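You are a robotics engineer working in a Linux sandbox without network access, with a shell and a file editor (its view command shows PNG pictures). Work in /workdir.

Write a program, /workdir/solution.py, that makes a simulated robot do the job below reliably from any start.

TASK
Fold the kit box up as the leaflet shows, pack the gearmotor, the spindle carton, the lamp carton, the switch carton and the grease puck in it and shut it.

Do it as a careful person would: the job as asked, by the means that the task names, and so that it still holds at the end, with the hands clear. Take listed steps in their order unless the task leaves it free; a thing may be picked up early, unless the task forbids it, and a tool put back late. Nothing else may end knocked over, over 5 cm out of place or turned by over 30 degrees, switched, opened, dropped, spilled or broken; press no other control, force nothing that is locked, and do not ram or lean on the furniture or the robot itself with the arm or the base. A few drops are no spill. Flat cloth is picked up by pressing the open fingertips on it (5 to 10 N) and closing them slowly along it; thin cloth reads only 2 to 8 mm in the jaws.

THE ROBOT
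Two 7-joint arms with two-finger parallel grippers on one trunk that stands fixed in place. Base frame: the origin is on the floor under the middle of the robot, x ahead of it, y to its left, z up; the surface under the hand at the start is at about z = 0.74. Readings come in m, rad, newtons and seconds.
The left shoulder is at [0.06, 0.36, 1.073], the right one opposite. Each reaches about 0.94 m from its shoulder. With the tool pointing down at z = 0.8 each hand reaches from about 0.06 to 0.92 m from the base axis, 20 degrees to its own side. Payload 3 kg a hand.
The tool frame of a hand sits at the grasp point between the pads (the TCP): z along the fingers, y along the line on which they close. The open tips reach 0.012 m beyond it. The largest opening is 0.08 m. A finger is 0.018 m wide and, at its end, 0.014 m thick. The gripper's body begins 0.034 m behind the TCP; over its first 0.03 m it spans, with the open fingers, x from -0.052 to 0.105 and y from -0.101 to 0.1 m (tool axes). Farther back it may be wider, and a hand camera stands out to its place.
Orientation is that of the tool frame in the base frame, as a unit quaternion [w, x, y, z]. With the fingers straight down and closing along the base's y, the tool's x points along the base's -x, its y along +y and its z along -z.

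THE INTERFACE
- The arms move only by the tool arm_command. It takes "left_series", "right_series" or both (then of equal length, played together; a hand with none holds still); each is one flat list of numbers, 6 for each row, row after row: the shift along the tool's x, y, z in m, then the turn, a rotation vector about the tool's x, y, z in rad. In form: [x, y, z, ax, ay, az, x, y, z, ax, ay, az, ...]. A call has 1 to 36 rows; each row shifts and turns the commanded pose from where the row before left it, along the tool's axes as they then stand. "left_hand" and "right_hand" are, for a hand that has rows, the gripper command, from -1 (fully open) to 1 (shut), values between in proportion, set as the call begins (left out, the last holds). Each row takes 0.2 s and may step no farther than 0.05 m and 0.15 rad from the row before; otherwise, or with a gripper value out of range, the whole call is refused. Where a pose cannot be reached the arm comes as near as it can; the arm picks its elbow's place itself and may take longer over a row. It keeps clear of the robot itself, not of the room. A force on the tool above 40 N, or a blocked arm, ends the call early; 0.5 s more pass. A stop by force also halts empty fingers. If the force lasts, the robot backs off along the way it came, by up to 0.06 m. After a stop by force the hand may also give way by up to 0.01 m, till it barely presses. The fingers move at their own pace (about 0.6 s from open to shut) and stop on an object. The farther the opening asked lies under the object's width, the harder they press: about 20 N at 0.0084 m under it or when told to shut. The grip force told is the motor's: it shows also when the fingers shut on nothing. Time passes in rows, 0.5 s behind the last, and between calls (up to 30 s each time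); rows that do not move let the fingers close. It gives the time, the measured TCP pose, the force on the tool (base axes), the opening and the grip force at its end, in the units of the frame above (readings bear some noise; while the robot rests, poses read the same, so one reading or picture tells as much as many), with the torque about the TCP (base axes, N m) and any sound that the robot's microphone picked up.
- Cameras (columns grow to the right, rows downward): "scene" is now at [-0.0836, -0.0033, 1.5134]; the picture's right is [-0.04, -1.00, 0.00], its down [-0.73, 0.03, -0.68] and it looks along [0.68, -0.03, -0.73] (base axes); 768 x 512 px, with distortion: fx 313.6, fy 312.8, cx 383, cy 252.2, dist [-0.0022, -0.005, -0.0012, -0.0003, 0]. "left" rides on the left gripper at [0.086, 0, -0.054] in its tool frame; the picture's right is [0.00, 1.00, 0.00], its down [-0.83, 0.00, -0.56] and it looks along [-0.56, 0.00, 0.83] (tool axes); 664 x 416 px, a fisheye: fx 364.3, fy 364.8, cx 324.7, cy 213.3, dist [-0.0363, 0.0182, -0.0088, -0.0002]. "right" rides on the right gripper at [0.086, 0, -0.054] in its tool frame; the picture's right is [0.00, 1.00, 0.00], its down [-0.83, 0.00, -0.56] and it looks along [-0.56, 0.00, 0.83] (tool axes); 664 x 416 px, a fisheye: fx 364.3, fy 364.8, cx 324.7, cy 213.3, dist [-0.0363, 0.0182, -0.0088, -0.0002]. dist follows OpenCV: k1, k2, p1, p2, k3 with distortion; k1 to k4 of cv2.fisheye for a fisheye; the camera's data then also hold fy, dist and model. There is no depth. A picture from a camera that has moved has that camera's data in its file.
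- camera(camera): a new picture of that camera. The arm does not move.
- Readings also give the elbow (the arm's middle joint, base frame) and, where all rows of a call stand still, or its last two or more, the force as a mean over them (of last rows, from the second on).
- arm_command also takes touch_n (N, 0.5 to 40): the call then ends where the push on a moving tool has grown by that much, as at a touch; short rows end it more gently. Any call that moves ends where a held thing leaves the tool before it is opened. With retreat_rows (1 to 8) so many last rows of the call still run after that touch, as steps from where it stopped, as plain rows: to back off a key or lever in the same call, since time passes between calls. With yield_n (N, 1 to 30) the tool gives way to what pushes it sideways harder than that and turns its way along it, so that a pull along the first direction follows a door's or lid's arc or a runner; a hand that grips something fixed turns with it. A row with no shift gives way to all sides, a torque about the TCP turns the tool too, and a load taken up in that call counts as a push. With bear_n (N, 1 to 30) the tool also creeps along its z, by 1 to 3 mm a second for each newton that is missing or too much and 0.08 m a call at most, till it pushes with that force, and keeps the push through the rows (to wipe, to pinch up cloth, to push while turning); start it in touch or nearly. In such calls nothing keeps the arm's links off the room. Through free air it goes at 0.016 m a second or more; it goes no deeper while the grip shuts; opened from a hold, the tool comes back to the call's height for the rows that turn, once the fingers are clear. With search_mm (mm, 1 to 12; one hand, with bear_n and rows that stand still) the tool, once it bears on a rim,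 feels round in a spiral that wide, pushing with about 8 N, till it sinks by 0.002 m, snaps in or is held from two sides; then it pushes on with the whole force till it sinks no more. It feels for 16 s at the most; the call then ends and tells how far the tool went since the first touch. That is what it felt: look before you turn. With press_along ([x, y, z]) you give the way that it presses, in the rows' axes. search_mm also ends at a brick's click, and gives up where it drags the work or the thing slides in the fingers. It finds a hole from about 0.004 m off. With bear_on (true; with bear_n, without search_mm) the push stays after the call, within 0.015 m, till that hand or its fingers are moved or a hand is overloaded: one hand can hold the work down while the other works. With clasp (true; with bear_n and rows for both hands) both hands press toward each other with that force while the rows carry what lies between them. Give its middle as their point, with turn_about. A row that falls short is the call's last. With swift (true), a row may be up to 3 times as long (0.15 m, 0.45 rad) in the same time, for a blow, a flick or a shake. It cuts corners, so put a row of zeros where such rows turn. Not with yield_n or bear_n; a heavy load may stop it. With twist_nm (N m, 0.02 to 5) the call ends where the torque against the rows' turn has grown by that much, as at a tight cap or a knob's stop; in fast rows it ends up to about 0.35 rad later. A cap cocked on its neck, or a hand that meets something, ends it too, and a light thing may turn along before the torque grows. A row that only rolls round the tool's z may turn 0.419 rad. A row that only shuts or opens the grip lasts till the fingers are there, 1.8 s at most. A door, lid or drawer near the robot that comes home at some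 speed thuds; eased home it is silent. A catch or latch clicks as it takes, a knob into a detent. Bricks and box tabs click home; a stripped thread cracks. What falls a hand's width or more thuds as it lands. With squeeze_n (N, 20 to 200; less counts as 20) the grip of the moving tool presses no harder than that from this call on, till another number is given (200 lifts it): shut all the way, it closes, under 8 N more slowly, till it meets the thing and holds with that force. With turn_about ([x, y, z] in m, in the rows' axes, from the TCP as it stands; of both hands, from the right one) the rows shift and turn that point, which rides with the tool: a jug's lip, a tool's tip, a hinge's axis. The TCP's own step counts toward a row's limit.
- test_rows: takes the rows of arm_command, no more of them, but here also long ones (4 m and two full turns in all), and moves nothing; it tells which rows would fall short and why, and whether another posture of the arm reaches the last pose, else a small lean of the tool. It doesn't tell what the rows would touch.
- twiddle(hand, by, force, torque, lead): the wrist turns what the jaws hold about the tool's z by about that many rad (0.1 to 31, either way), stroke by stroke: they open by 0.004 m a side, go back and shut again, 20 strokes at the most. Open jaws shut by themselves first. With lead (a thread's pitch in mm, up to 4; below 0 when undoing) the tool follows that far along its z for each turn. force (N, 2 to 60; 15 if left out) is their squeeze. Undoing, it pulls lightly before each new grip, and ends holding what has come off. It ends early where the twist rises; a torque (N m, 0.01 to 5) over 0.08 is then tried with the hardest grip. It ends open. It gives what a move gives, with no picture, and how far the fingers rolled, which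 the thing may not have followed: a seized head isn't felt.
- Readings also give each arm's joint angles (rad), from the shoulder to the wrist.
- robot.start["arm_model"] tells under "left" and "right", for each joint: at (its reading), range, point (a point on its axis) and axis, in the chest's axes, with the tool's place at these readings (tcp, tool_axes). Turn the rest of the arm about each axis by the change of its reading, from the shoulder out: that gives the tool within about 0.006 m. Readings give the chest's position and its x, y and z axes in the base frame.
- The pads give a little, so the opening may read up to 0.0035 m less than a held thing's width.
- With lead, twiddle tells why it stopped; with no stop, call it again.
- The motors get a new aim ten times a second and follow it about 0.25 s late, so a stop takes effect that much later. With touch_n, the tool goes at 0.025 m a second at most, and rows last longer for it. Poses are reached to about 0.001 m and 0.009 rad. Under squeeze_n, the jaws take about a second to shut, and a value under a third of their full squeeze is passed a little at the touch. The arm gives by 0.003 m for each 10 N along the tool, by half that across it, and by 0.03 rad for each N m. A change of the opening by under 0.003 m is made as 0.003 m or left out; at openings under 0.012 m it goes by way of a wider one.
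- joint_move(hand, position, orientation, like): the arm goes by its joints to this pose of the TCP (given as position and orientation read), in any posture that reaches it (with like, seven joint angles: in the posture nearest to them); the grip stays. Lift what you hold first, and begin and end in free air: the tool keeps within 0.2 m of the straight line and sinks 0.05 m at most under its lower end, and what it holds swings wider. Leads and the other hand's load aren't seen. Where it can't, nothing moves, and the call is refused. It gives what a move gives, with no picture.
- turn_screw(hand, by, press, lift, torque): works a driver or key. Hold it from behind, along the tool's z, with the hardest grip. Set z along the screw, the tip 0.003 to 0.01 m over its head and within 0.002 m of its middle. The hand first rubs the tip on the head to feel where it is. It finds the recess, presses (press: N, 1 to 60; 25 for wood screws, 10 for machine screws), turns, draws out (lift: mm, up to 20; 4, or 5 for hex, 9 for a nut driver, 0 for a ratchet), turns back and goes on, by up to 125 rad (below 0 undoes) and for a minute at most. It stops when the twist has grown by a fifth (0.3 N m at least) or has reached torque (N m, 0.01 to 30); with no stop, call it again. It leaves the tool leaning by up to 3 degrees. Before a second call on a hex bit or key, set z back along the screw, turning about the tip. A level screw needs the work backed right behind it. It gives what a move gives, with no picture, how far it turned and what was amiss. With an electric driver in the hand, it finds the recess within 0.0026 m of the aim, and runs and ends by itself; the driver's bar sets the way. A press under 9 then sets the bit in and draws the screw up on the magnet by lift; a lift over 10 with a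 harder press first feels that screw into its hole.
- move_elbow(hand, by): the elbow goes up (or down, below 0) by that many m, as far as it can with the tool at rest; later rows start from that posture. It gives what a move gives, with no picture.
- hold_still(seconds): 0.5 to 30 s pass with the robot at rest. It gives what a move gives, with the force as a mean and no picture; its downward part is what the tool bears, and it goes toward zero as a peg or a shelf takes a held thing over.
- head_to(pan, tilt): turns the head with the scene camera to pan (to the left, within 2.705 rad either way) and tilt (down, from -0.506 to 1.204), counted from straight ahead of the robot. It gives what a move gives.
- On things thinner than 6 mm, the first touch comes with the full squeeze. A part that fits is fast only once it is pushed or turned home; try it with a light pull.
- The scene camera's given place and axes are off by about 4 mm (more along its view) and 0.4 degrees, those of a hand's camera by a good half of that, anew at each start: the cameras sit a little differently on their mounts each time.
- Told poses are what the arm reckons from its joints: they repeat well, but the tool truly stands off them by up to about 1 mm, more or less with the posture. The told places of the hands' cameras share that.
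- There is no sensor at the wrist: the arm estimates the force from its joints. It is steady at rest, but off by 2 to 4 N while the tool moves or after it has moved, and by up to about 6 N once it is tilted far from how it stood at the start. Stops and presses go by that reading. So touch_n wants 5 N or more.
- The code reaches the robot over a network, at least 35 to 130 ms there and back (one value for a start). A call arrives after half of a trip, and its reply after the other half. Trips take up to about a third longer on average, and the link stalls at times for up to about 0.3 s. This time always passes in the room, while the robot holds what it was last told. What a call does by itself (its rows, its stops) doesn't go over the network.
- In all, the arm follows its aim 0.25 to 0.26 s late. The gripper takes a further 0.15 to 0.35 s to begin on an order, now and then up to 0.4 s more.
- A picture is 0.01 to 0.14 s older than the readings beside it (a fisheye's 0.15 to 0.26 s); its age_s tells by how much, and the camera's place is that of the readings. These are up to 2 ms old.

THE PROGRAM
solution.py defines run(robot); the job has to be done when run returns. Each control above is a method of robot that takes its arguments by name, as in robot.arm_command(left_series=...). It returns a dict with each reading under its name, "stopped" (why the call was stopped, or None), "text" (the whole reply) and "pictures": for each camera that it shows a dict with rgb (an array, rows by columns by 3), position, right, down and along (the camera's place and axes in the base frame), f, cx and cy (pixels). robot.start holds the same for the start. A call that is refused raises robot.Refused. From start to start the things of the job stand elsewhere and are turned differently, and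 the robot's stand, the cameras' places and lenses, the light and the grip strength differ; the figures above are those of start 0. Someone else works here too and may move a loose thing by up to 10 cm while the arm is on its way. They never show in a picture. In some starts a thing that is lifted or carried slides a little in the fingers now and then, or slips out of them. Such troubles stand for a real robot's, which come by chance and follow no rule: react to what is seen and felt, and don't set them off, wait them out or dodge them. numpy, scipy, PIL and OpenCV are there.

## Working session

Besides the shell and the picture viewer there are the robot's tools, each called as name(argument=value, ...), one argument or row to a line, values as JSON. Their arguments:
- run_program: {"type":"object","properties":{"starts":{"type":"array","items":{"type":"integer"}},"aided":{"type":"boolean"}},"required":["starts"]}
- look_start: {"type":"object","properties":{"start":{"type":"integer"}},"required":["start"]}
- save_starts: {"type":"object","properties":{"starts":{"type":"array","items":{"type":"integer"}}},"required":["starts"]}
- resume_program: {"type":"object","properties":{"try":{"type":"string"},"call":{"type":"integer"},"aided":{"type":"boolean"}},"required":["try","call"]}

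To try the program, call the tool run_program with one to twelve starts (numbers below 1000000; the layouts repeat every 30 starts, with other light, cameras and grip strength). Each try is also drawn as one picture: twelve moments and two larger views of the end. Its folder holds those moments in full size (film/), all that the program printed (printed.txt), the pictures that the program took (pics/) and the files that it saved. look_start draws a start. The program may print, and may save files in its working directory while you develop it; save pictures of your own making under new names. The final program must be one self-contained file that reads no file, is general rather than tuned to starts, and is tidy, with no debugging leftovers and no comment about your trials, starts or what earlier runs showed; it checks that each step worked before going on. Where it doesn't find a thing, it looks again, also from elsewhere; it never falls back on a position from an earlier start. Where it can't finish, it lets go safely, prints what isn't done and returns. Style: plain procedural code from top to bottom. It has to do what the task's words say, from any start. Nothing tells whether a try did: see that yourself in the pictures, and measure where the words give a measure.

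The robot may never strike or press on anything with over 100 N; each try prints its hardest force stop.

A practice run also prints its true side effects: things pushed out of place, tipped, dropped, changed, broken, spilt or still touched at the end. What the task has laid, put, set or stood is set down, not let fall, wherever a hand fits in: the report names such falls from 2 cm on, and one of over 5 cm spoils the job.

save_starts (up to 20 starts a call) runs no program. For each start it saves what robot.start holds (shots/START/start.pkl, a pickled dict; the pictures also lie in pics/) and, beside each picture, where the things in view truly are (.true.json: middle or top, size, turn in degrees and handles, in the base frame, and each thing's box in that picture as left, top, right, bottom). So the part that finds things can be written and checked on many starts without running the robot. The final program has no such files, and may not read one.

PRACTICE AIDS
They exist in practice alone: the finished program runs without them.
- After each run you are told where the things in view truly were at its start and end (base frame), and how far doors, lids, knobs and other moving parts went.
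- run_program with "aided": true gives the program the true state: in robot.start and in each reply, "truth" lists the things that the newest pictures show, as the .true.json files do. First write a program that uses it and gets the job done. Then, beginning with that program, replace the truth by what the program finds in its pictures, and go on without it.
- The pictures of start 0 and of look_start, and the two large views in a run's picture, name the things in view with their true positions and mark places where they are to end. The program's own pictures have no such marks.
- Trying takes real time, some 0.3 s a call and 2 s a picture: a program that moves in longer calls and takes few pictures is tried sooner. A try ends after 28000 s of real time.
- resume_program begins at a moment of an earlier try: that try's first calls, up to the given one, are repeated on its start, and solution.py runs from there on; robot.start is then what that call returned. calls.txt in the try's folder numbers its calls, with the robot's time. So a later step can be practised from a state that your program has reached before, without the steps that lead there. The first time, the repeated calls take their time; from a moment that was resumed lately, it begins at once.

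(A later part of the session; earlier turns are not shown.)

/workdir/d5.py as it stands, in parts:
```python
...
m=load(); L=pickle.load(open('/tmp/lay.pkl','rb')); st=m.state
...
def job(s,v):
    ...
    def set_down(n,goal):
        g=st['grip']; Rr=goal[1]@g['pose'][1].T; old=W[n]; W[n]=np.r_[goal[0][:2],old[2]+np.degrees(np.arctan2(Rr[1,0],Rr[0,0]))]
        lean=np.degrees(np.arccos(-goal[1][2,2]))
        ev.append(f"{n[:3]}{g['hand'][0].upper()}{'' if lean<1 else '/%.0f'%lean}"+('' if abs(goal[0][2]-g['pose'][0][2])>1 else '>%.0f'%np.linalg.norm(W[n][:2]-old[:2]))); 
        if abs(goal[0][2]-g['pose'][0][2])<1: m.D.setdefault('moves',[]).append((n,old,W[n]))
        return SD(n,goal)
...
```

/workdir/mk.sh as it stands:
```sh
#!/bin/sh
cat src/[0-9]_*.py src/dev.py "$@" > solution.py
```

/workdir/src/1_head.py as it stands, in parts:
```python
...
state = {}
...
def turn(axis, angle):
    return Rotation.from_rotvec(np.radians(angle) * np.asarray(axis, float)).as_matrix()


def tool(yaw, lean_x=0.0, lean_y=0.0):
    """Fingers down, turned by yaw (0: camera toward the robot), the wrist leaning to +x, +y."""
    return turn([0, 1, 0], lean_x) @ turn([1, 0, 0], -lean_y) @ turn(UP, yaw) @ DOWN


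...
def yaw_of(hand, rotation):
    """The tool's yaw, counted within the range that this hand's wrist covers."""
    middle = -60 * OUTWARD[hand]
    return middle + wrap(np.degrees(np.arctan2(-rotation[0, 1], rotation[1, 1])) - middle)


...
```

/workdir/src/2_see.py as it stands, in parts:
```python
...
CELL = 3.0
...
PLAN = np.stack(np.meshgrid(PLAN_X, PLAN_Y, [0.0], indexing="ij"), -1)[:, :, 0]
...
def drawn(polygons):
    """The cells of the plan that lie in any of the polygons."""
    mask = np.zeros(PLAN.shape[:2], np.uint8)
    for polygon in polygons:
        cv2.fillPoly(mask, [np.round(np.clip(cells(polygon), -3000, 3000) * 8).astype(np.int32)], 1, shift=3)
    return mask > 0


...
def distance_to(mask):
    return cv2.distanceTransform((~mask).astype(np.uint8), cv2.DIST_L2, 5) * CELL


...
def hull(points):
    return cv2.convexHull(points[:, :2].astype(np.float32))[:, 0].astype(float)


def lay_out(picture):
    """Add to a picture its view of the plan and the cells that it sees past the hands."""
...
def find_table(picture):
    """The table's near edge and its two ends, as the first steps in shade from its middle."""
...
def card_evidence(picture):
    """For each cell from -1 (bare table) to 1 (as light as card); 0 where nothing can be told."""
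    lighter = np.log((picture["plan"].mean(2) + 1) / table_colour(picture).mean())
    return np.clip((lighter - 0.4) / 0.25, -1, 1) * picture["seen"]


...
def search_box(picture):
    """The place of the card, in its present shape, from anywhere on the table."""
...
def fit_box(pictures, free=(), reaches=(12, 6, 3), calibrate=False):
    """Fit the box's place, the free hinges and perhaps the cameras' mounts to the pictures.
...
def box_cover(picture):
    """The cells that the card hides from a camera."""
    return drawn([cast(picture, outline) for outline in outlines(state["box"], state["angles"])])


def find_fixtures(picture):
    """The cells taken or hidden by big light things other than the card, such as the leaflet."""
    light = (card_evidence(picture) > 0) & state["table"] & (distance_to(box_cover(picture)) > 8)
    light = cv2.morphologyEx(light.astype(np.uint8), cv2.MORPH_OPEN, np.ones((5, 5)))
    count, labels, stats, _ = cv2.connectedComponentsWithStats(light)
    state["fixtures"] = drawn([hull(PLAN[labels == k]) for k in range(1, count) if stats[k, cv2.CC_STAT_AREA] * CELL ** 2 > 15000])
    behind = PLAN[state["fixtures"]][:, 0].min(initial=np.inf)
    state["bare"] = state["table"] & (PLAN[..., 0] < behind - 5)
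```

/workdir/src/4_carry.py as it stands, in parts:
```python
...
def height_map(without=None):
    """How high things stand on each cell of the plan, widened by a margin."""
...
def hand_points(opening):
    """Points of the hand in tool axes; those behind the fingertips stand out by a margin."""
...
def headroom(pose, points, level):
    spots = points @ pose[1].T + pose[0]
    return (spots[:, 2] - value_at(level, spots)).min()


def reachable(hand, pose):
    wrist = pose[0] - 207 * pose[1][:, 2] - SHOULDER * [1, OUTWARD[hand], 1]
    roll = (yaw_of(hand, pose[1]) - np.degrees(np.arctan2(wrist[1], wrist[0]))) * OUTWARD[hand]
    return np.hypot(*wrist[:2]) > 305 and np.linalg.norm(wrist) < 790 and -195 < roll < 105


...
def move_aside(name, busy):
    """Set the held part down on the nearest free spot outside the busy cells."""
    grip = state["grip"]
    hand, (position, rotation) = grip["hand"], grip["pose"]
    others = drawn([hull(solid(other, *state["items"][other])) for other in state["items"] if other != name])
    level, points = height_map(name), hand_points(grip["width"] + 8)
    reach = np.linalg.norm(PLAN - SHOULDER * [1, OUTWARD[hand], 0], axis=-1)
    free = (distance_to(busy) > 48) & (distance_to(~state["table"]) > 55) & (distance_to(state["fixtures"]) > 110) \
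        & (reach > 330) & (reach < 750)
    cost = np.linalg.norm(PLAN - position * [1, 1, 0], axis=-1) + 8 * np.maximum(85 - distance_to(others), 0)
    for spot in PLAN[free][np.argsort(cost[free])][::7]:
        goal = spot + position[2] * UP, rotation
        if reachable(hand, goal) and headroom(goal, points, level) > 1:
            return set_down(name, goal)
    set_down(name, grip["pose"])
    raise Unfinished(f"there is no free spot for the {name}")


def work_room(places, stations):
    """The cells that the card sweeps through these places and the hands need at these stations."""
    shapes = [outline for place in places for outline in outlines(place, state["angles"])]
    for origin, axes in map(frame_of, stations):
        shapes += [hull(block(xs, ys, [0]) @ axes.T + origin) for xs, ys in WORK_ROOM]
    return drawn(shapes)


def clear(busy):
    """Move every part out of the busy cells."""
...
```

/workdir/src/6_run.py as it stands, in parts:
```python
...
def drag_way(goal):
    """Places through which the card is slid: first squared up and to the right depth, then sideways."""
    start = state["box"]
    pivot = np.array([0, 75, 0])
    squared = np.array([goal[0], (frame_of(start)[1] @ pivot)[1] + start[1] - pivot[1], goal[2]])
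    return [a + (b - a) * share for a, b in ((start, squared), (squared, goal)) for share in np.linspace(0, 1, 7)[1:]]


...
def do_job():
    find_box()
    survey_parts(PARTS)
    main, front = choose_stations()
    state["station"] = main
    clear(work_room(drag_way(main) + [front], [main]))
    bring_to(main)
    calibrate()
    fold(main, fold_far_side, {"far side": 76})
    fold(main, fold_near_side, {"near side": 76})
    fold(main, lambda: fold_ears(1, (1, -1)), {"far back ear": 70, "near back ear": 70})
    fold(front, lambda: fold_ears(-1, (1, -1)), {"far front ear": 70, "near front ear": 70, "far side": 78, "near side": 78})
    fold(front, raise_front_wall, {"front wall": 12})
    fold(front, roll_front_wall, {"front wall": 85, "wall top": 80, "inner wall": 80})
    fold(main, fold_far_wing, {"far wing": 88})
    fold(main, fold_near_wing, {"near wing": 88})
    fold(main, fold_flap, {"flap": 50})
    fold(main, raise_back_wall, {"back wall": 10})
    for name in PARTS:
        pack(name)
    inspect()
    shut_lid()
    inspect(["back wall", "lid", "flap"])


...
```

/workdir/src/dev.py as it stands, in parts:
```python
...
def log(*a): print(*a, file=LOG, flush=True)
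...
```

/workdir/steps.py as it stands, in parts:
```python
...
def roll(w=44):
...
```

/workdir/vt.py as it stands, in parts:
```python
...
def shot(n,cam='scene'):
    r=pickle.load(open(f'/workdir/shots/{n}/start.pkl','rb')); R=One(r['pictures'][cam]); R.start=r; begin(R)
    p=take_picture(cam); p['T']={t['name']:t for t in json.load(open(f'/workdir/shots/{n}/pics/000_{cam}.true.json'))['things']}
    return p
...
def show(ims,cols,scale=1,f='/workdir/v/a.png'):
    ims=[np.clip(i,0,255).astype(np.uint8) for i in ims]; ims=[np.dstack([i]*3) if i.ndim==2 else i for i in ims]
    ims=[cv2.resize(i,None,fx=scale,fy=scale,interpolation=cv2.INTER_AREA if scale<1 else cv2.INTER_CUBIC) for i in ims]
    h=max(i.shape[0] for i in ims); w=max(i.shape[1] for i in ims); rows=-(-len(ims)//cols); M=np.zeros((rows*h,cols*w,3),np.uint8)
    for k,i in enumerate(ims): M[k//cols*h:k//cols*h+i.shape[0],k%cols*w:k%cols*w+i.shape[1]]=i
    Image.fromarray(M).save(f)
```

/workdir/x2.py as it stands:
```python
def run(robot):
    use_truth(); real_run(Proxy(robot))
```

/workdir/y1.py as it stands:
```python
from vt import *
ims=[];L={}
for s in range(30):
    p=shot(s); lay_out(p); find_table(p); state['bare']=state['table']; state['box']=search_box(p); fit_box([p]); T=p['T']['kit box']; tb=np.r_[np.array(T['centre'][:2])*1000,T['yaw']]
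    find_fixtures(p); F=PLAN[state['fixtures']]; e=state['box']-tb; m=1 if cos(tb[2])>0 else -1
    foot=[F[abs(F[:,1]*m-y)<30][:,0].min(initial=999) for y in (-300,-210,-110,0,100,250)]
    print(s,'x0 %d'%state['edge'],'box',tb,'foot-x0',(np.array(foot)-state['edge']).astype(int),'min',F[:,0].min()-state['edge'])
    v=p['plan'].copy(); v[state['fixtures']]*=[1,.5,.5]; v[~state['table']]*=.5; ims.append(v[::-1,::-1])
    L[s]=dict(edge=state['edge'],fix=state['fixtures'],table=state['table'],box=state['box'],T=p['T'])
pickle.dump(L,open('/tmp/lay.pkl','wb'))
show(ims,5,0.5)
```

View /workdir/v/a.png

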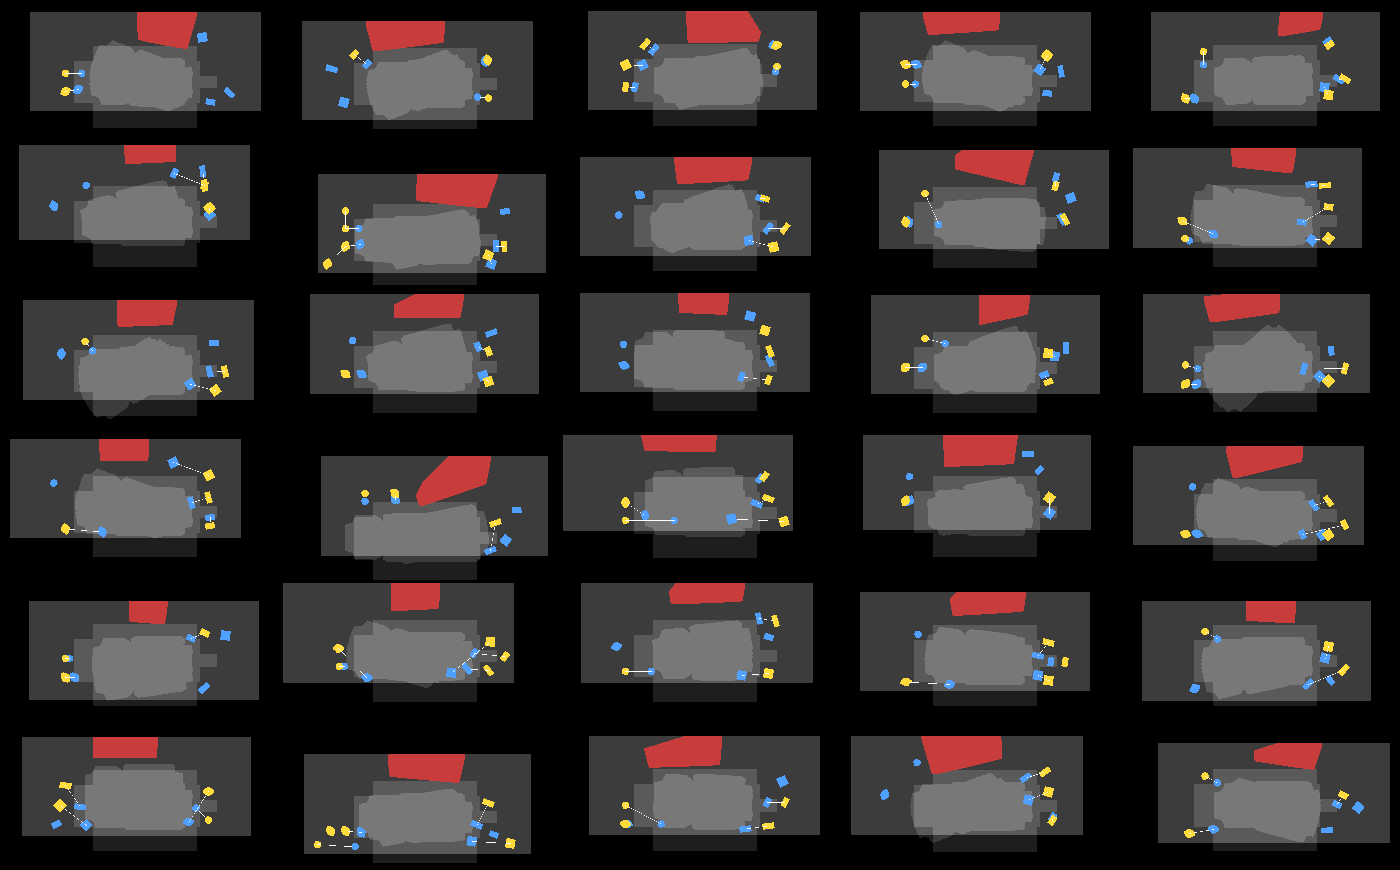

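```bash
cd /workdir; python3 - <<'E'
s=open('src/2_see.py').read()
i=s.index('def find_fixtures')
s=s[:i]+'''def find_fixtures(picture):
    """The cells under big light things other than the card, such as the leaflet, back from their foot."""
    light = (card_evidence(picture) > 0) & state["table"] & (distance_to(box_cover(picture)) > 8)
    light = cv2.morphologyEx(light.astype(np.uint8), cv2.MORPH_OPEN, np.ones((5, 5)))
    count, labels, stats, _ = cv2.connectedComponentsWithStats(light)
    shapes = []
    for label in 1 + np.flatnonzero(stats[1:, cv2.CC_STAT_AREA] * CELL ** 2 > 15000):
        corners = cv2.approxPolyDP(hull(PLAN[labels == label]).astype(np.float32), 6, True)[:, 0]
        sides = np.roll(corners, -1, 0) - corners
        foot = np.argmin(sides[:, 1] + abs(sides[:, 0]))
        back = 400 * np.array([-sides[foot, 1], sides[foot, 0]]) / np.linalg.norm(sides[foot])
        shapes.append(corners[foot] + np.array([0 * back, sides[foot], sides[foot] + back, back]))
    state["fixtures"] = drawn(shapes)
    state["bare"] = state["table"] & (PLAN[..., 0] < PLAN[state["fixtures"]][:, 0].min(initial=np.inf) - 5)

'''
open('src/2_see.py','w').write(s)
s=open('src/6_run.py').read()
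s=s.replace("clear(work_room(drag_way(main) + [front], [main]))","clear(work_room(drag_way(main), [main, front]))")
open('src/6_run.py','w').write(s)
s=open('d5.py').read()
s=s.replace("np.arccos(-goal[1][2,2])","np.arccos(min(1,-goal[1][2,2]))")
open('d5.py','w').write(s)
E
./mk.sh x2.py; python3 y1.py > /dev/null; cp v/a.png v/c.png; python3 d5.py 0,18,6,26 1 | cut -c1-200 | tail -30
```

```text
0 x0 381 st 561,-110 gap 56 aa24 ha45 hh11 tab13 lim19  n 315 t 587 greL>97 geaL>77 geaL spiR/12>33 spiR lamR swiR greL
Not finished: no grip on the lamp carton is within reach
18 x0 477 st 587,-110 gap 78 aa25 ha39 hh11 tab13 lim26  n 233 t 454 spiR>91 geaL>25 geaL spiR
6 x0 279 st 484,-3 gap 21 aa27 ha45 hh11 tab13 lim9  n 356 t 661 greL>132 geaL>193 lamR>50 geaL spiR/12>52 spiR lamR swiR greL
35 pick_up:686 aa 422 ha 523 hh 999 tab 127 lim 4 q6 38 err 0 BAD [-0.2 -0.5  0.   2.5  0.   1.1 -1.7] [-0.4 -0.2  0.7  3.  -0.2  0.4 -0.9]
48 park:661 aa 408 ha 646 hh 999 tab 148 lim 7 q6 29 err 0 BAD [-0.2 -0.5  0.   2.5  0.   1.1 -1.7] [-0.5 -0.5  0.3  2.5  0.1  1.1 -1.8]
50 pick_up:686 aa 415 ha 564 hh 999 tab 112 lim 6 q6 61 err 0 BAD [-0.5 -0.2  0.6  3.  -0.3  0.6 -0.5] [-0.2 -0.5  0.   2.5  0.   1.1 -1.7]
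26 x0 276 st 496,-20 gap 42 aa27 ha45 hh11 tab13 lim4  n 363 t 680 lamR>148 geaL>184 spiR/12>233 greL/22>232 geaL spiR lamR swiR greL
```

```bash
cd /workdir; sed -i 's/np.hypot(\*wrist\[:2\]) > 305/np.hypot(*wrist[:2]) > 320/; s/(reach > 330)/(reach > 345)/' src/4_carry.py; ./mk.sh x2.py; cat > /tmp/q.py <<'E'
import sys; sys.argv=['','[18]','0']; sys.path.insert(0,'/workdir'); exec(open('/workdir/d5.py').read())
(x,y,yaw),size=st['items']['lamp carton']; lv=m.height_map('lamp carton'); print(x,y,yaw)
for a in range(0,360,90):
  for lean in (-40,-32,-22,22,32,40):
    p=np.array([x,y,22]),m.tool(yaw+a)@m.turn([0,1,0],lean); w=p[0]-207*p[1][:,2]-m.SHOULDER*[1,-1,1]
    if np.linalg.norm(w)<815: print(a,lean,m.yaw_of('right',p[1]),np.linalg.norm(w),m.reachable('right',p),m.headroom(p,m.hand_points(80 if a%180 else 56),lv))
E
python3 /tmp/q.py
```

```text
Not finished: no grip on the lamp carton is within reach
18 x0 477 st 587,-110 gap 78 aa25 ha39 hh11 tab13 lim26  n 233 t 454 spiR>91 geaL>25 geaL spiR
936.0 -290.0 -91.0
90 -40 -1.0 761.8788590976828 True -110.73503841583448
90 -32 -1.0 781.5184344519233 True -123.66097918831107
90 -22 -1.0 810.4450635449396 False -137.946286560519
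270 22 179.0 810.4450635449394 False -137.946286560519
270 32 179.0 781.5184344519232 True -123.66097918831106
270 40 179.0 761.8788590976828 True -110.73503841583447
```

```bash
cd /workdir; cat > /tmp/q.py <<'E'
import sys; sys.path.insert(0,'/workdir')
from vt import *
p=shot(18); lay_out(p); find_table(p); state['bare']=state['table']; state['box']=search_box(p); fit_box([p]); find_fixtures(p)
F=PLAN[state['fixtures']]; print(hull(F)); 
v=p['plan'].copy(); v[state['fixtures']]*=[1,.6,.6]
q=shot(18,'right')
show([cv2.resize(p['rgb'][120:330,280:600],None,fx=2.4,fy=2.4,interpolation=cv2.INTER_CUBIC),cv2.resize(v[::-1,::-1][30:260,200:500],None,fx=2.2,fy=2.2)],2)
E
python3 /tmp/q.py
```

```text
[[1257.  228.]
 [1218.  228.]
 [ 981.  219.]
 [ 903.  216.]
 [ 861.  213.]
 [ 861.  174.]
 [ 873. -150.]
 [ 876. -192.]
 [ 912. -192.]
 [ 990. -189.]
 [1218. -180.]
 [1257. -177.]]
```

View /workdir/v/a.png

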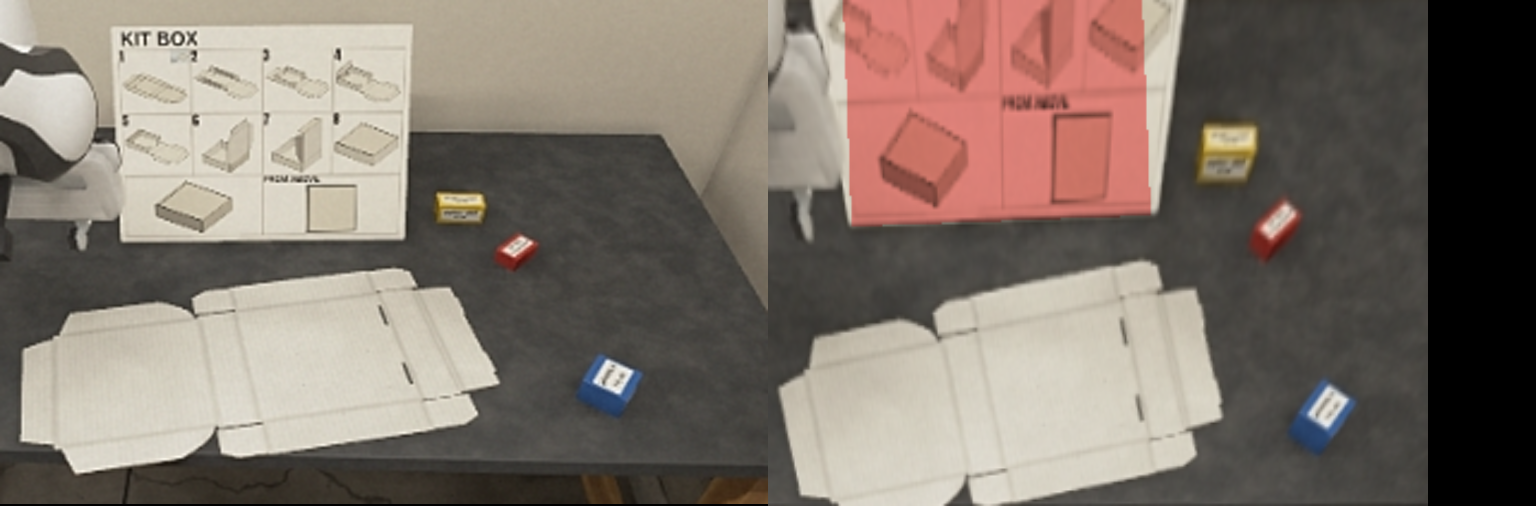

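```bash
cd /workdir
./mk.sh x2.py; cat lg.sh; cat m.py
```

```text
#!/bin/bash
cut -c1-${1:-190} $(/workdir/last.sh)/log.txt | grep -v "\] to \|let go\|\] back t\|off t" | sed -E 's/ t=[0-9.]+//; s/ a=[0-9.]+//g; s/\[ +/[/g; s/  +/ /g; s/ tilt 0//; s/ w=0.0//g'
import sys,glob,os
from mont import mont
# usage: m.py cols scale name1 name2 ... (call numbers or saved names; last run or R=dir)
R=os.environ.get('R') or sorted(glob.glob('/workdir/runs/*'))[-1]
f=[]
for a in sys.argv[3:]:
    g=sorted(glob.glob(f'{R}/p{int(a)}.png')) if a.isdigit() else sorted(glob.glob(f'{R}/{a}.png'))
    if not g: print('missing',a)
    f+=g
if os.path.exists('/workdir/v/a.png'): os.remove('/workdir/v/a.png')
mont(f,'/workdir/v/a.png',int(sys.argv[1]),float(sys.argv[2]))
```

run_program(
  starts=[4,5,16,1],
  aided=true,
)

```text
start 4: the program ran to its end; ended at 678 s after 343 calls; force stops 4, the hardest at 40 N; side effects: none; picture: runs/055_start4/film.png
truly, at the start (base frame, m): kit box middle [0.568, -0.111, 0.741], turned 3.0 degrees; gearmotor middle [0.458, 0.394, 0.756], turned -148.0 degrees; kit box inside top [0.568, -0.11, 0.743], turned 3.0 degrees; spindle carton middle [0.526, -0.386, 0.757], turned -97.0 degrees; lamp carton middle [0.575, -0.473, 0.756], turned -122.0 degrees; switch carton middle [0.801, -0.406, 0.751], turned 125.0 degrees; grease puck middle [0.662, 0.34, 0.755], turned 50.0 degrees; kit box left front ear middle [0.453, -0.244, 0.741], turned to -0.0 degrees (shut 90.0, open 0.0); kit box inner wall middle [0.576, -0.291, 0.741], turned to 0.0 degrees (shut 90.0, open 0.0); kit box wall top middle [0.575, -0.264, 0.741], turned to 0.0 degrees (shut 90.0, open 0.0); kit box front wall middle [0.574, -0.237, 0.741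], turned to -0.0 degrees (shut 90.0, open 0.0); kit box left back ear middle [0.441, 0.008, 0.741], turned to 0.0 degrees (shut 90.0, open 0.0); kit box left lid wing middle [0.445, 0.133, 0.741], turned to 0.0 degrees (shut 90.0, open 0.0); kit box left side middle [0.447, -0.117, 0.741], turned to 0.0 degrees (shut 90.0, open 0.0); kit box back wall middle [0.562, 0.014, 0.741], turned to -0.0 degrees (shut 90.0, open 0.0); kit box lid middle [0.556, 0.135, 0.741], turned to 0.0 degrees (shut 90.0, open 0.0)
truly, at the end (base frame, m): kit box middle [0.574, -0.11, 0.742], turned 1.0 degrees; gearmotor middle [0.457, 0.434, 0.756], turned -148.0 degrees; kit box inside top [0.574, -0.108, 0.743], turned 1.0 degrees; spindle carton middle [0.48, -0.411, 0.757], turned -97.0 degrees; lamp carton middle [0.576, -0.509, 0.756], turned -122.0 degrees; switch carton middle [0.801, -0.406, 0.751], turned 125.0 degrees; grease puck middle [0.741, 0.339, 0.755], turned 50.0 degrees; kit box wall top middle [0.576, -0.209, 0.79], turned to 89.0 degrees (shut 90.0, open 0.0); kit box front wall middle [0.576, -0.212, 0.766], turned to 89.4 degrees (shut 90.0, open 0.0); kit box inner wall middle [0.576, -0.205, 0.766], turned to 90.2 degrees (shut 90.0, open 0.0); kit box lid flap middle [0.565, 0.252, 0.742], turned to 0.4 degrees (shut 90.0, open 0.0); kit box right lid wing middle [0.657, 0.142, 0.76], turned to 99.5 degrees (shut 90.0, open 0.0); kit box left lid wing middle [0.478, 0.137, 0.76], turned to 96.7 degrees (shut 90.0, open 0.0); kit box lid middle [0.568, 0.136, 0.741], turned to 0.0 degrees (shut 90.0, open 0.0); kit box left side middle [0.477, -0.112, 0.766], turned to 89.1 degrees (shut 90.0, open 0.0); kit box right side middle [0.671, -0.108, 0.766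], turned to 89.1 degrees (shut 90.0, open 0.0)
truly, parts that move: kit box left front ear turns from 90 (shut) to 0 (open) degrees: -0 at the start, -26.9 to 172 on the way, 89.6 at the end; kit box inner wall turns from 90 (shut) to 0 (open) degrees: 0 at the start, 0 to 108.3 on the way, 90.2 at the end; kit box wall top turns from 90 (shut) to 0 (open) degrees: 0 at the start, -0.1 to 94.6 on the way, 89 at the end; kit box front wall turns from 90 (shut) to 0 (open) degrees: -0 at the start, -0 to 90 on the way, 89.4 at the end; kit box left back ear turns from 90 (shut) to 0 (open) degrees: 0 at the start, -26.8 to 170.7 on the way, 87.7 at the end; kit box left lid wing turns from 90 (shut) to 0 (open) degrees: 0 at the start, 0 to 172 on the way, 96.7 at the end; kit box left side turns from 90 (shut) to 0 (open) degrees: 0 at the start, 0 to 145.9 on the way, 89.1 at the end; kit box back wall turns from 90 (shut) to 0 (open) degrees: -0 at the start, -0.2 to 1.1 on the way, -0 at the end
Not finished: the box could not be slid to where the hands can work on it

start 5: the program ran to its end; ended at 195 s after 101 calls; force stops 1, the hardest at 40 N; side effects: none; picture: runs/055_start5/film.png
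truly, at the start (base frame, m): kit box middle [0.682, -0.032, 0.741], turned 16.0 degrees; gearmotor middle [0.684, 0.517, 0.756], turned -162.0 degrees; kit box inside top [0.682, -0.03, 0.743], turned 16.0 degrees; spindle carton middle [0.633, -0.418, 0.757], turned 41.0 degrees; lamp carton middle [0.892, -0.376, 0.756], turned 3.0 degrees; switch carton middle [0.881, -0.207, 0.751], turned 156.0 degrees; grease puck middle [0.808, 0.323, 0.755], turned -97.0 degrees; kit box left front ear middle [0.6, -0.187, 0.741], turned to -0.0 degrees (shut 90.0, open 0.0); kit box left lid wing middle [0.508, 0.179, 0.741], turned to 0.0 degrees (shut 90.0, open 0.0); kit box left back ear middle [0.532, 0.057, 0.741], turned to 0.0 degrees (shut 90.0, open 0.0); kit box inner wall middle [0.73, -0.205, 0.741], turned to 0.0 degrees (shut 90.0, open 0.0); kit box wall top middle [0.723, -0.179, 0.741], turned to 0.0 degrees (shut 90.0, open 0.0); kit box lid middle [0.616, 0.206, 0.741], turned to 0.0 degrees (shut 90.0, open 0.0); kit box front wall middle [0.716, -0.153, 0.741], turned to -0.0 degrees (shut 90.0, open 0.0); kit box back wall middle [0.648, 0.09, 0.741], turned to -0.0 degrees (shut 90.0, open 0.0); kit box left side middle [0.566, -0.064, 0.741], turned to 0.0 degrees (shut 90.0, open 0.0)
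truly, at the end (base frame, m): kit box middle [0.638, -0.083, 0.741], turned 13.0 degrees; gearmotor middle [0.684, 0.517, 0.756], turned -162.0 degrees; kit box inside top [0.638, -0.081, 0.743], turned 13.0 degrees; spindle carton middle [0.671, -0.418, 0.757], turned 41.0 degrees; lamp carton middle [0.892, -0.376, 0.756], turned 3.0 degrees; switch carton middle [0.881, -0.207, 0.751], turned 156.0 degrees; grease puck middle [0.808, 0.323, 0.755], turned -97.0 degrees; kit box lid flap middle [0.559, 0.27, 0.741], turned to -0.0 degrees (shut 90.0, open 0.0); kit box left front ear middle [0.548, -0.234, 0.742], turned to 0.0 degrees (shut 90.0, open 0.0); kit box lid middle [0.584, 0.157, 0.741], turned to 0.0 degrees (shut 90.0, open 0.0); kit box inner wall middle [0.678, -0.259, 0.742], turned to -0.0 degrees (shut 90.0, open 0.0); kit box wall top middle [0.672, -0.233, 0.742], turned to -0.0 degrees (shut 90.0, open 0.0); kit box front wall middle [0.666, -0.206, 0.742], turned to 0.0 degrees (shut 90.0, open 0.0); kit box right lid wing middle [0.692, 0.185, 0.742], turned to 0.1 degrees (shut 90.0, open 0.0); kit box left lid wing middle [0.475, 0.136, 0.742], turned to 0.1 degrees (shut 90.0, open 0.0); kit box left side middle [0.52, -0.11, 0.742], turned to 0.0 degrees (shut 90.0, open 0.0)
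truly, parts that move: kit box left front ear turns from 90 (shut) to 0 (open) degrees: -0 at the start, -0 to -0 on the way, 0 at the end; kit box left lid wing turns from 90 (shut) to 0 (open) degrees: 0 at the start, 0 to 0.1 on the way, 0.1 at the end; kit box left back ear turns from 90 (shut) to 0 (open) degrees: 0 at the start, 0 to 0.3 on the way, 0.3 at the end; kit box inner wall turns from 90 (shut) to 0 (open) degrees: 0 at the start, 0 to 0 on the way, -0 at the end; kit box wall top turns from 90 (shut) to 0 (open) degrees: 0 at the start, 0 to 0 on the way, -0 at the end; kit box lid turns from 90 (shut) to 0 (open) degrees: 0 at the start, 0 to 0 on the way, 0 at the end; kit box front wall turns from 90 (shut) to 0 (open) degrees: -0 at the start, -0 to -0 on the way, 0 at the end; kit box back wall turns from 90 (shut) to 0 (open) degrees: -0 at the start, -0 to 0.1 on the way, 0 at the end
Not finished: the far side would not stay folded

start 16: the program ran to its end; ended at 227 s after 121 calls; force stops 1, the hardest at 40 N; side effects: none; picture: runs/055_start16/film.png
truly, at the start (base frame, m): kit box middle [0.472, -0.198, 0.741], turned 13.0 degrees; gearmotor middle [0.663, 0.149, 0.756], turned 42.0 degrees; kit box inside top [0.471, -0.196, 0.743], turned 13.0 degrees; spindle carton middle [0.419, -0.515, 0.757], turned 141.0 degrees; lamp carton middle [0.357, -0.423, 0.756], turned 109.0 degrees; switch carton middle [0.6, -0.58, 0.751], turned 94.0 degrees; grease puck middle [0.652, 0.33, 0.755], turned -65.0 degrees; kit box right lid wing middle [0.522, 0.07, 0.741], turned to 0.0 degrees (shut 90.0, open 0.0); kit box right back ear middle [0.56, -0.049, 0.741], turned to 0.0 degrees (shut 90.0, open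 0.0); kit box lid middle [0.415, 0.042, 0.741], turned to -0.0 degrees (shut 90.0, open 0.0); kit box back wall middle [0.443, -0.076, 0.741], turned to -0.0 degrees (shut 90.0, open 0.0); kit box right side middle [0.589, -0.17, 0.741], turned to 0.0 degrees (shut 90.0, open 0.0); kit box lid flap middle [0.388, 0.155, 0.741], turned to 0.0 degrees (shut 90.0, open 0.0); kit box left lid wing middle [0.306, 0.019, 0.741], turned to 0.0 degrees (shut 90.0, open 0.0); kit box left back ear middle [0.326, -0.104, 0.741], turned to 0.0 degrees (shut 90.0, open 0.0); kit box inner wall middle [0.513, -0.373, 0.741], turned to 0.0 degrees (shut 90.0, open 0.0)
truly, at the end (base frame, m): kit box middle [0.46, -0.147, 0.741], turned 11.0 degrees; gearmotor middle [0.702, 0.151, 0.756], turned 43.0 degrees; kit box inside top [0.46, -0.146, 0.743], turned 11.0 degrees; spindle carton middle [0.419, -0.515, 0.757], turned 141.0 degrees; lamp carton middle [0.522, -0.452, 0.756], turned 109.0 degrees; switch carton middle [0.6, -0.58, 0.751], turned 94.0 degrees; grease puck middle [0.701, 0.33, 0.755], turned -65.0 degrees; kit box front wall middle [0.484, -0.271, 0.742], turned to 0.1 degrees (shut 90.0, open 0.0); kit box lid flap middle [0.392, 0.208, 0.742], turned to 0.0 degrees (shut 90.0, open 0.0); kit box wall top middle [0.489, -0.298, 0.742], turned to -0.0 degrees (shut 90.0, open 0.0); kit box inner wall middle [0.494, -0.324, 0.742], turned to -0.0 degrees (shut 90.0, open 0.0); kit box left front ear middle [0.366, -0.295, 0.742], turned to -0.0 degrees (shut 90.0, open 0.0); kit box lid middle [0.414, 0.094, 0.742], turned to -0.1 degrees (shut 90.0, open 0.0); kit box right lid wing middle [0.522, 0.119, 0.742], turned to 0.1 degrees (shut 90.0, open 0.0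); kit box left side middle [0.342, -0.17, 0.742], turned to 0.3 degrees (shut 90.0, open 0.0); kit box right front ear middle [0.603, -0.25, 0.742], turned to 0.1 degrees (shut 90.0, open 0.0)
truly, parts that move: kit box right lid wing turns from 90 (shut) to 0 (open) degrees: 0 at the start, 0 to 0.2 on the way, 0.1 at the end; kit box right back ear turns from 90 (shut) to 0 (open) degrees: 0 at the start, 0 to 0.2 on the way, 0.2 at the end; kit box lid turns from 90 (shut) to 0 (open) degrees: -0 at the start, -0.1 to -0 on the way, -0.1 at the end; kit box back wall turns from 90 (shut) to 0 (open) degrees: -0 at the start, -0 to 0.1 on the way, 0.1 at the end; kit box right side turns from 90 (shut) to 0 (open) degrees: 0 at the start, 0 to 0.2 on the way, 0 at the end; kit box lid flap turns from 90 (shut) to 0 (open) degrees: 0 at the start, 0 to 0 on the way, 0 at the end; kit box left lid wing turns from 90 (shut) to 0 (open) degrees: 0 at the start, 0 to 0.2 on the way, 0.2 at the end; kit box left back ear turns from 90 (shut) to 0 (open) degrees: 0 at the start, 0 to 0.3 on the way, 0.3 at the end
Not finished: the far side would not stay folded

start 1: the program ran to its end; ended at 283 s after 160 calls; force stops 0; side effects: none; picture: runs/055_start1/film.png
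truly, at the start (base frame, m): kit box middle [0.57, 0.065, 0.741], turned 155.0 degrees; gearmotor middle [0.682, 0.39, 0.756], turned 165.0 degrees; kit box inside top [0.57, 0.063, 0.743], turned 155.0 degrees; spindle carton middle [0.436, -0.456, 0.757], turned 104.0 degrees; lamp carton middle [0.637, -0.529, 0.756], turned -74.0 degrees; switch carton middle [0.665, -0.318, 0.751], turned -136.0 degrees; grease puck middle [0.468, 0.345, 0.755], turned 71.0 degrees; kit box left lid wing middle [0.566, -0.208, 0.741], turned to 0.0 degrees (shut 90.0, open 0.0); kit box lid flap middle [0.418, -0.264, 0.741], turned to 0.0 degrees (shut 90.0, open 0.0); kit box left back ear middle [0.627, -0.1, 0.741], turned to 0.0 degrees (shut 90.0, open 0.0); kit box lid middle [0.467, -0.159, 0.741], turned to 0.0 degrees (shut 90.0, open 0.0); kit box right side middle [0.461, 0.115, 0.741], turned to 0.0 degrees (shut 90.0, open 0.0); kit box right front ear middle [0.514, 0.231, 0.741], turned to -0.0 degrees (shut 90.0, open 0.0); leaflet middle [0.857, -0.091, 0.873], turned -97.0 degrees; kit box front wall middle [0.623, 0.179, 0.741], turned to -0.0 degrees (shut 90.0, open 0.0); kit box right back ear middle [0.408, 0.001, 0.741], turned to 0.0 degrees (shut 90.0, open 0.0)
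truly, at the end (base frame, m): kit box middle [0.578, 0.082, 0.741], turned 158.0 degrees; gearmotor middle [0.681, 0.409, 0.756], turned 165.0 degrees; kit box inside top [0.577, 0.08, 0.743], turned 158.0 degrees; spindle carton middle [0.436, -0.456, 0.757], turned 104.0 degrees; lamp carton middle [0.637, -0.529, 0.756], turned -74.0 degrees; switch carton middle [0.729, -0.396, 0.751], turned -135.0 degrees; grease puck middle [0.465, 0.411, 0.755], turned 71.0 degrees; kit box left lid wing middle [0.587, -0.191, 0.742], turned to 0.0 degrees (shut 90.0, open 0.0); kit box right front ear middle [0.514, 0.245, 0.742], turned to 0.0 degrees (shut 90.0, open 0.0); kit box inner wall middle [0.645, 0.249, 0.742], turned to -0.0 degrees (shut 90.0, open 0.0); kit box wall top middle [0.635, 0.224, 0.742], turned to -0.0 degrees (shut 90.0, open 0.0); kit box lid middle [0.485, -0.146, 0.742], turned to -0.0 degrees (shut 90.0, open 0.0); kit box front wall middle [0.625, 0.198, 0.742], turned to 0.0 degrees (shut 90.0, open 0.0); kit box lid flap middle [0.442, -0.254, 0.741], turned to -0.0 degrees (shut 90.0, open 0.0); kit box left back ear middle [0.642, -0.079, 0.742], turned to 0.1 degrees (shut 90.0, open 0.0); kit box right side middle [0.466, 0.127, 0.742], turned to 0.1 degrees (shut 90.0, open 0.0)
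truly, parts that move: kit box left lid wing turns from 90 (shut) to 0 (open) degrees: 0 at the start, 0 to 0 on the way, 0 at the end; kit box lid flap turns from 90 (shut) to 0 (open) degrees: 0 at the start, 0 to 0 on the way, -0 at the end; kit box left back ear turns from 90 (shut) to 0 (open) degrees: 0 at the start, 0 to 0.1 on the way, 0.1 at the end; kit box lid turns from 90 (shut) to 0 (open) degrees: 0 at the start, 0 to 0 on the way, -0 at the end; kit box right side turns from 90 (shut) to 0 (open) degrees: 0 at the start, 0 to 0.1 on the way, 0.1 at the end; kit box right front ear turns from 90 (shut) to 0 (open) degrees: -0 at the start, -0 to -0 on the way, 0 at the end; kit box front wall turns from 90 (shut) to 0 (open) degrees: -0 at the start, -0 to -0 on the way, 0 at the end; kit box right back ear turns from 90 (shut) to 0 (open) degrees: 0 at the start, 0 to 0.2 on the way, 0.2 at the end
Not finished: the far side would not stay folded
```

```bash
cd /workdir; cat > lg.sh <<'E'
#!/bin/bash
# lg.sh RUN PATTERN
grep -E "${2:-.}" /workdir/runs/$1/log.txt | sed -E 's/ t=[0-9.]+//; s/\[ +/[/g; s/ +\]/]/g; s/  +/ /g; s/ w0.0//g; s/\. / /g; s/\.\]/]/g' | cut -c1-${3:-170}
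E
./lg.sh 055_start5 "bring_to|BOX|STOP|let_go" | head -24; ./lg.sh 055_start4 "BOX|STOP|TRUE|heard|bring_to"
```

```text
[23] bring_to:1138 l:[-6.8 75.5 85] F[1 1 2] w80.0 
[24] bring_to:1139 l:[-6.8 75.5 21.9] F[0 -2 0] w80.0 
[25] bring_to:1140 l:[-6.6 74.2 16.3] F[-5 0 14] w80.0 
[26] bring_to:1141 l:[-93.8 31.9 16.4] F[-2 2 1] w80.0 STOP stopped in row 24 (left hand): the force on the tool passed its limit at 40 N (the readings are from 
[27] bring_to:1141 l:[-97.7 24.9 16.2] F[-1 6 11] w79.9 r:[-328.6 -311 350] F[0 1 2] w80.0 
[28] let_go:794 l:[-7.4 75 35.9] F[-1 0 -1] w80.0 
BOX [583.41 -114.24 1.06] true [629 -84 13] quality 0.10
[45] bring_to:1138 l:[-6.6 74.7 86.3] F[-2 0 1] w80.0 
[46] bring_to:1139 l:[-6.5 74.4 22.5] F[0 0 0] w80.0 
[47] bring_to:1140 l:[-5.7 74.1 16.5] F[-5 3 13] w80.0 
[48] bring_to:1141 l:[2.3 75.3 16.5] F[-5 -5 12] w79.4 
[49] let_go:794 l:[-6.6 74.7 36.1] F[-1 0 -2] w80.0 
BOX [587.56 -112.07 0.49] true [637 -82 13] quality 0.11
[64] let_go:794 l:[-49.3 23 36.2] F[-1 0 -1] 
BOX [589.85 -112.39 1.03] true [638 -83 13] quality 0.10
[80] let_go:794 l:[-48.8 24.2 37.4] F[2 -1 -1] 
BOX [591.82 -115.16 1.41] true [638 -83 13] quality 0.11
[95] let_go:794 l:[-49.3 22.9 37.4] F[1 1 -1] 
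BOX [594.2 -118.37 1.81] true [638 -83 13] quality 0.12
[57] set_down:711 l:[-82.4 561.3 31.9] F[0 0 -2] w42.9 STOP stopped in row 4 (left hand): the held thing left the tool; the commanded pose is now the measured o 
[62] bring_to:1138 l:[-6.4 75.2 86.8] F[0 1 0] w79.9 
[63] bring_to:1139 l:[-6.1 75.1 23.5] F[0 1 0] w79.9 
[64] bring_to:1140 l:[-5.9 75.1 16.5] F[-4 4 10] w79.9 
[65] bring_to:1141 l:[-4.2 73.9 16.6] F[-2 2 8] w79.9 
BOX [567.31 -110.1 2.39] true [568 -112 2] quality 1.00
[83] bring_to:1138 l:[-6.7 75.3 86] F[0 1 0] w79.9 
[84] bring_to:1139 l:[-6.5 74.9 22] F[0 0 0] w79.9 
[85] bring_to:1140 l:[-5.9 74.1 16.3] F[-3 2 11] w79.9 
[86] bring_to:1141 l:[-5 73.9 16.5] F[-2 -2 12] w79.9 
BOX [568.06 -111.92 2.48] true [569 -112 2] quality 1.00
[106] pic scene TRUE fbe=-16 ffe=-16 fs=84
BOX [565.28 -114.05 1.61] true [566 -114 2] quality 0.98
[129] pic scene TRUE nfe=-10 nbe=-10 ns=82
BOX [570.15 -112.59 0.59] true [571 -113 1] quality 0.95
[134] sweep_ear:898 l:[131.4 121.3 84.3] F[1 0 -3] STOP stopped in row 7 (right hand): the force on the tool passed its limit at 40 N (the readings are from 
[145] pic scene TRUE nbe=88 ns=74 fbe=85 fs=77
BOX [571.26 -112.84 0.57] true [572 -113 1] quality 0.96
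[149] bring_to:1138 l:[-7 234.7 86.7] F[1 -1 0] w79.9 
[150] bring_to:1139 l:[-6.4 234.8 22.4] F[0 0 -1] w79.9 
[151] bring_to:1140 l:[-6.2 234.4 16.6] F[-5 3 14] w79.9 
[152] bring_to:1141 l:[-6.8 234.6 16.3] F[3 -4 11] w79.9 
BOX [570.4 -112.2 0.55] true [571 -112 1] quality 0.96
[179] pic scene TRUE nfe=89 ns=83 ffe=86 fs=85
BOX [572.39 -110.89 0.32] true [573 -111 0] quality 0.94
[184] bring_to:1138 l:[-6.8 234.8 87] F[-1 0 0] w79.9 
[185] bring_to:1139 l:[-6.9 234.6 22.5] F[1 0 0] w79.9 
[186] bring_to:1140 l:[-6.2 234.5 16.3] F[-4 2 14] w79.9 
[187] bring_to:1141 l:[-8.5 234.3 16.5] F[0 0 0] w79.9 STOP stopped in row 9 (left hand): the force on the tool passed its limit at 40 N (the readings are from 
[188] bring_to:1141 l:[-9.3 234.3 16.5] F[4 -1 11] w79.9 r:[-124.2 -308.6 350.4] F[2 1 -2] w79.5 
[189] let_go:794 l:[-3.3 233.7 16.7] F[0 0 0] w79.9 STOP stopped in row 2 (left hand): the force on the tool passed its limit at 40 N (the readings are from 
BOX [569.38 -110.54 0.6] true [570 -110 1] quality 0.93
[210] pic scene TRUE iw=2 wt=14 fw=22
BOX [570.13 -110.25 0.72] true [571 -110 1] quality 0.94
[224] press_tabs_home:991 r:[1.5 -96.4 16.5] F[-4 -1 23] w30.0 heard: click, click
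[229] pic scene TRUE iw=90 wt=89 fw=89 ffe=90
[231] pic right TRUE ns=89 fs=89
BOX [570.75 -110.15 0.74] true [572 -110 1] quality 0.89
[238] fold_panel:856 l:[90.6 264.1 46.5] F[1 -2 1] STOP stopped in row 22 (right hand): the force on the tool passed its limit at 40 N (the readings are fro 
[249] pic scene TRUE fw=84
BOX [562.87 -111.97 3.44] true [564 -112 3] quality 0.87
[254] bring_to:1138 l:[-7.5 235.7 84] F[0 0 0] w79.9 
[255] bring_to:1139 l:[-7.6 235.2 19.1] F[0 0 -1] w79.9 
[256] bring_to:1140 l:[-7 234.9 16.3] F[-6 2 21] w79.9 
[257] bring_to:1141 l:[9.9 233.6 16.1] F[-5 -6 17] w79.9 
BOX [569.42 -111.53 0.85] true [571 -111 1] quality 0.85
[276] pic scene TRUE fw=100
BOX [569.63 -111.38 0.83] true [571 -111 1] quality 0.82
[295] pic scene TRUE nw=97
BOX [574.18 -111.51 1.44] true [575 -111 1] quality 0.80
[300] bring_to:1138 l:[-7.1 235.2 84] F[-1 1 0] w79.9 
[301] bring_to:1139 l:[-6.5 235.1 20] F[0 1 0] w79.9 
[302] bring_to:1140 l:[-6.1 234.7 16.1] F[-6 2 17] w79.9 
[303] bring_to:1141 l:[-6.5 234.8 16.2] F[2 -2 14] w79.9 
BOX [573.4 -110.26 1.4] true [575 -110 1] quality 0.81
[311] bring_to:1138 l:[-6.2 235.1 83.8] F[0 1 -1] w79.9 
[312] bring_to:1139 l:[-6 235 19.6] F[1 0 -1] w79.9 
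[313] bring_to:1140 l:[-6 234.7 16.2] F[-8 2 20] w79.9 
[314] bring_to:1141 l:[-5.8 234.8 16.2] F[-2 1 17] w79.9 
BOX [573.02 -110.24 1.36] true [574 -110 1] quality 0.81
[322] bring_to:1138 l:[-5.6 234.6 83.7] F[0 1 0] w79.9 
[323] bring_to:1139 l:[-5.4 235.4 19.3] F[2 0 0] w79.9 
[324] bring_to:1140 l:[-5.4 234.3 16] F[-6 4 21] w79.9 
[325] bring_to:1141 l:[-5.4 234.3 16] F[0 1 19] w79.9 
BOX [573.57 -110.41 1.4] true [575 -110 1] quality 0.81
[334] bring_to:1138 l:[-6.1 234 82.3] F[1 0 -1] w79.9 
[335] bring_to:1139 l:[-5.6 234.3 18.1] F[0 0 -1] w79.9 
[336] bring_to:1140 l:[-4.8 234.1 16.2] F[-9 3 22] w79.9 
[337] bring_to:1141 l:[-4.9 234.1 16.1] F[1 1 19] w79.9 
BOX [572.65 -110.3 1.39] true [574 -110 1] quality 0.81
```

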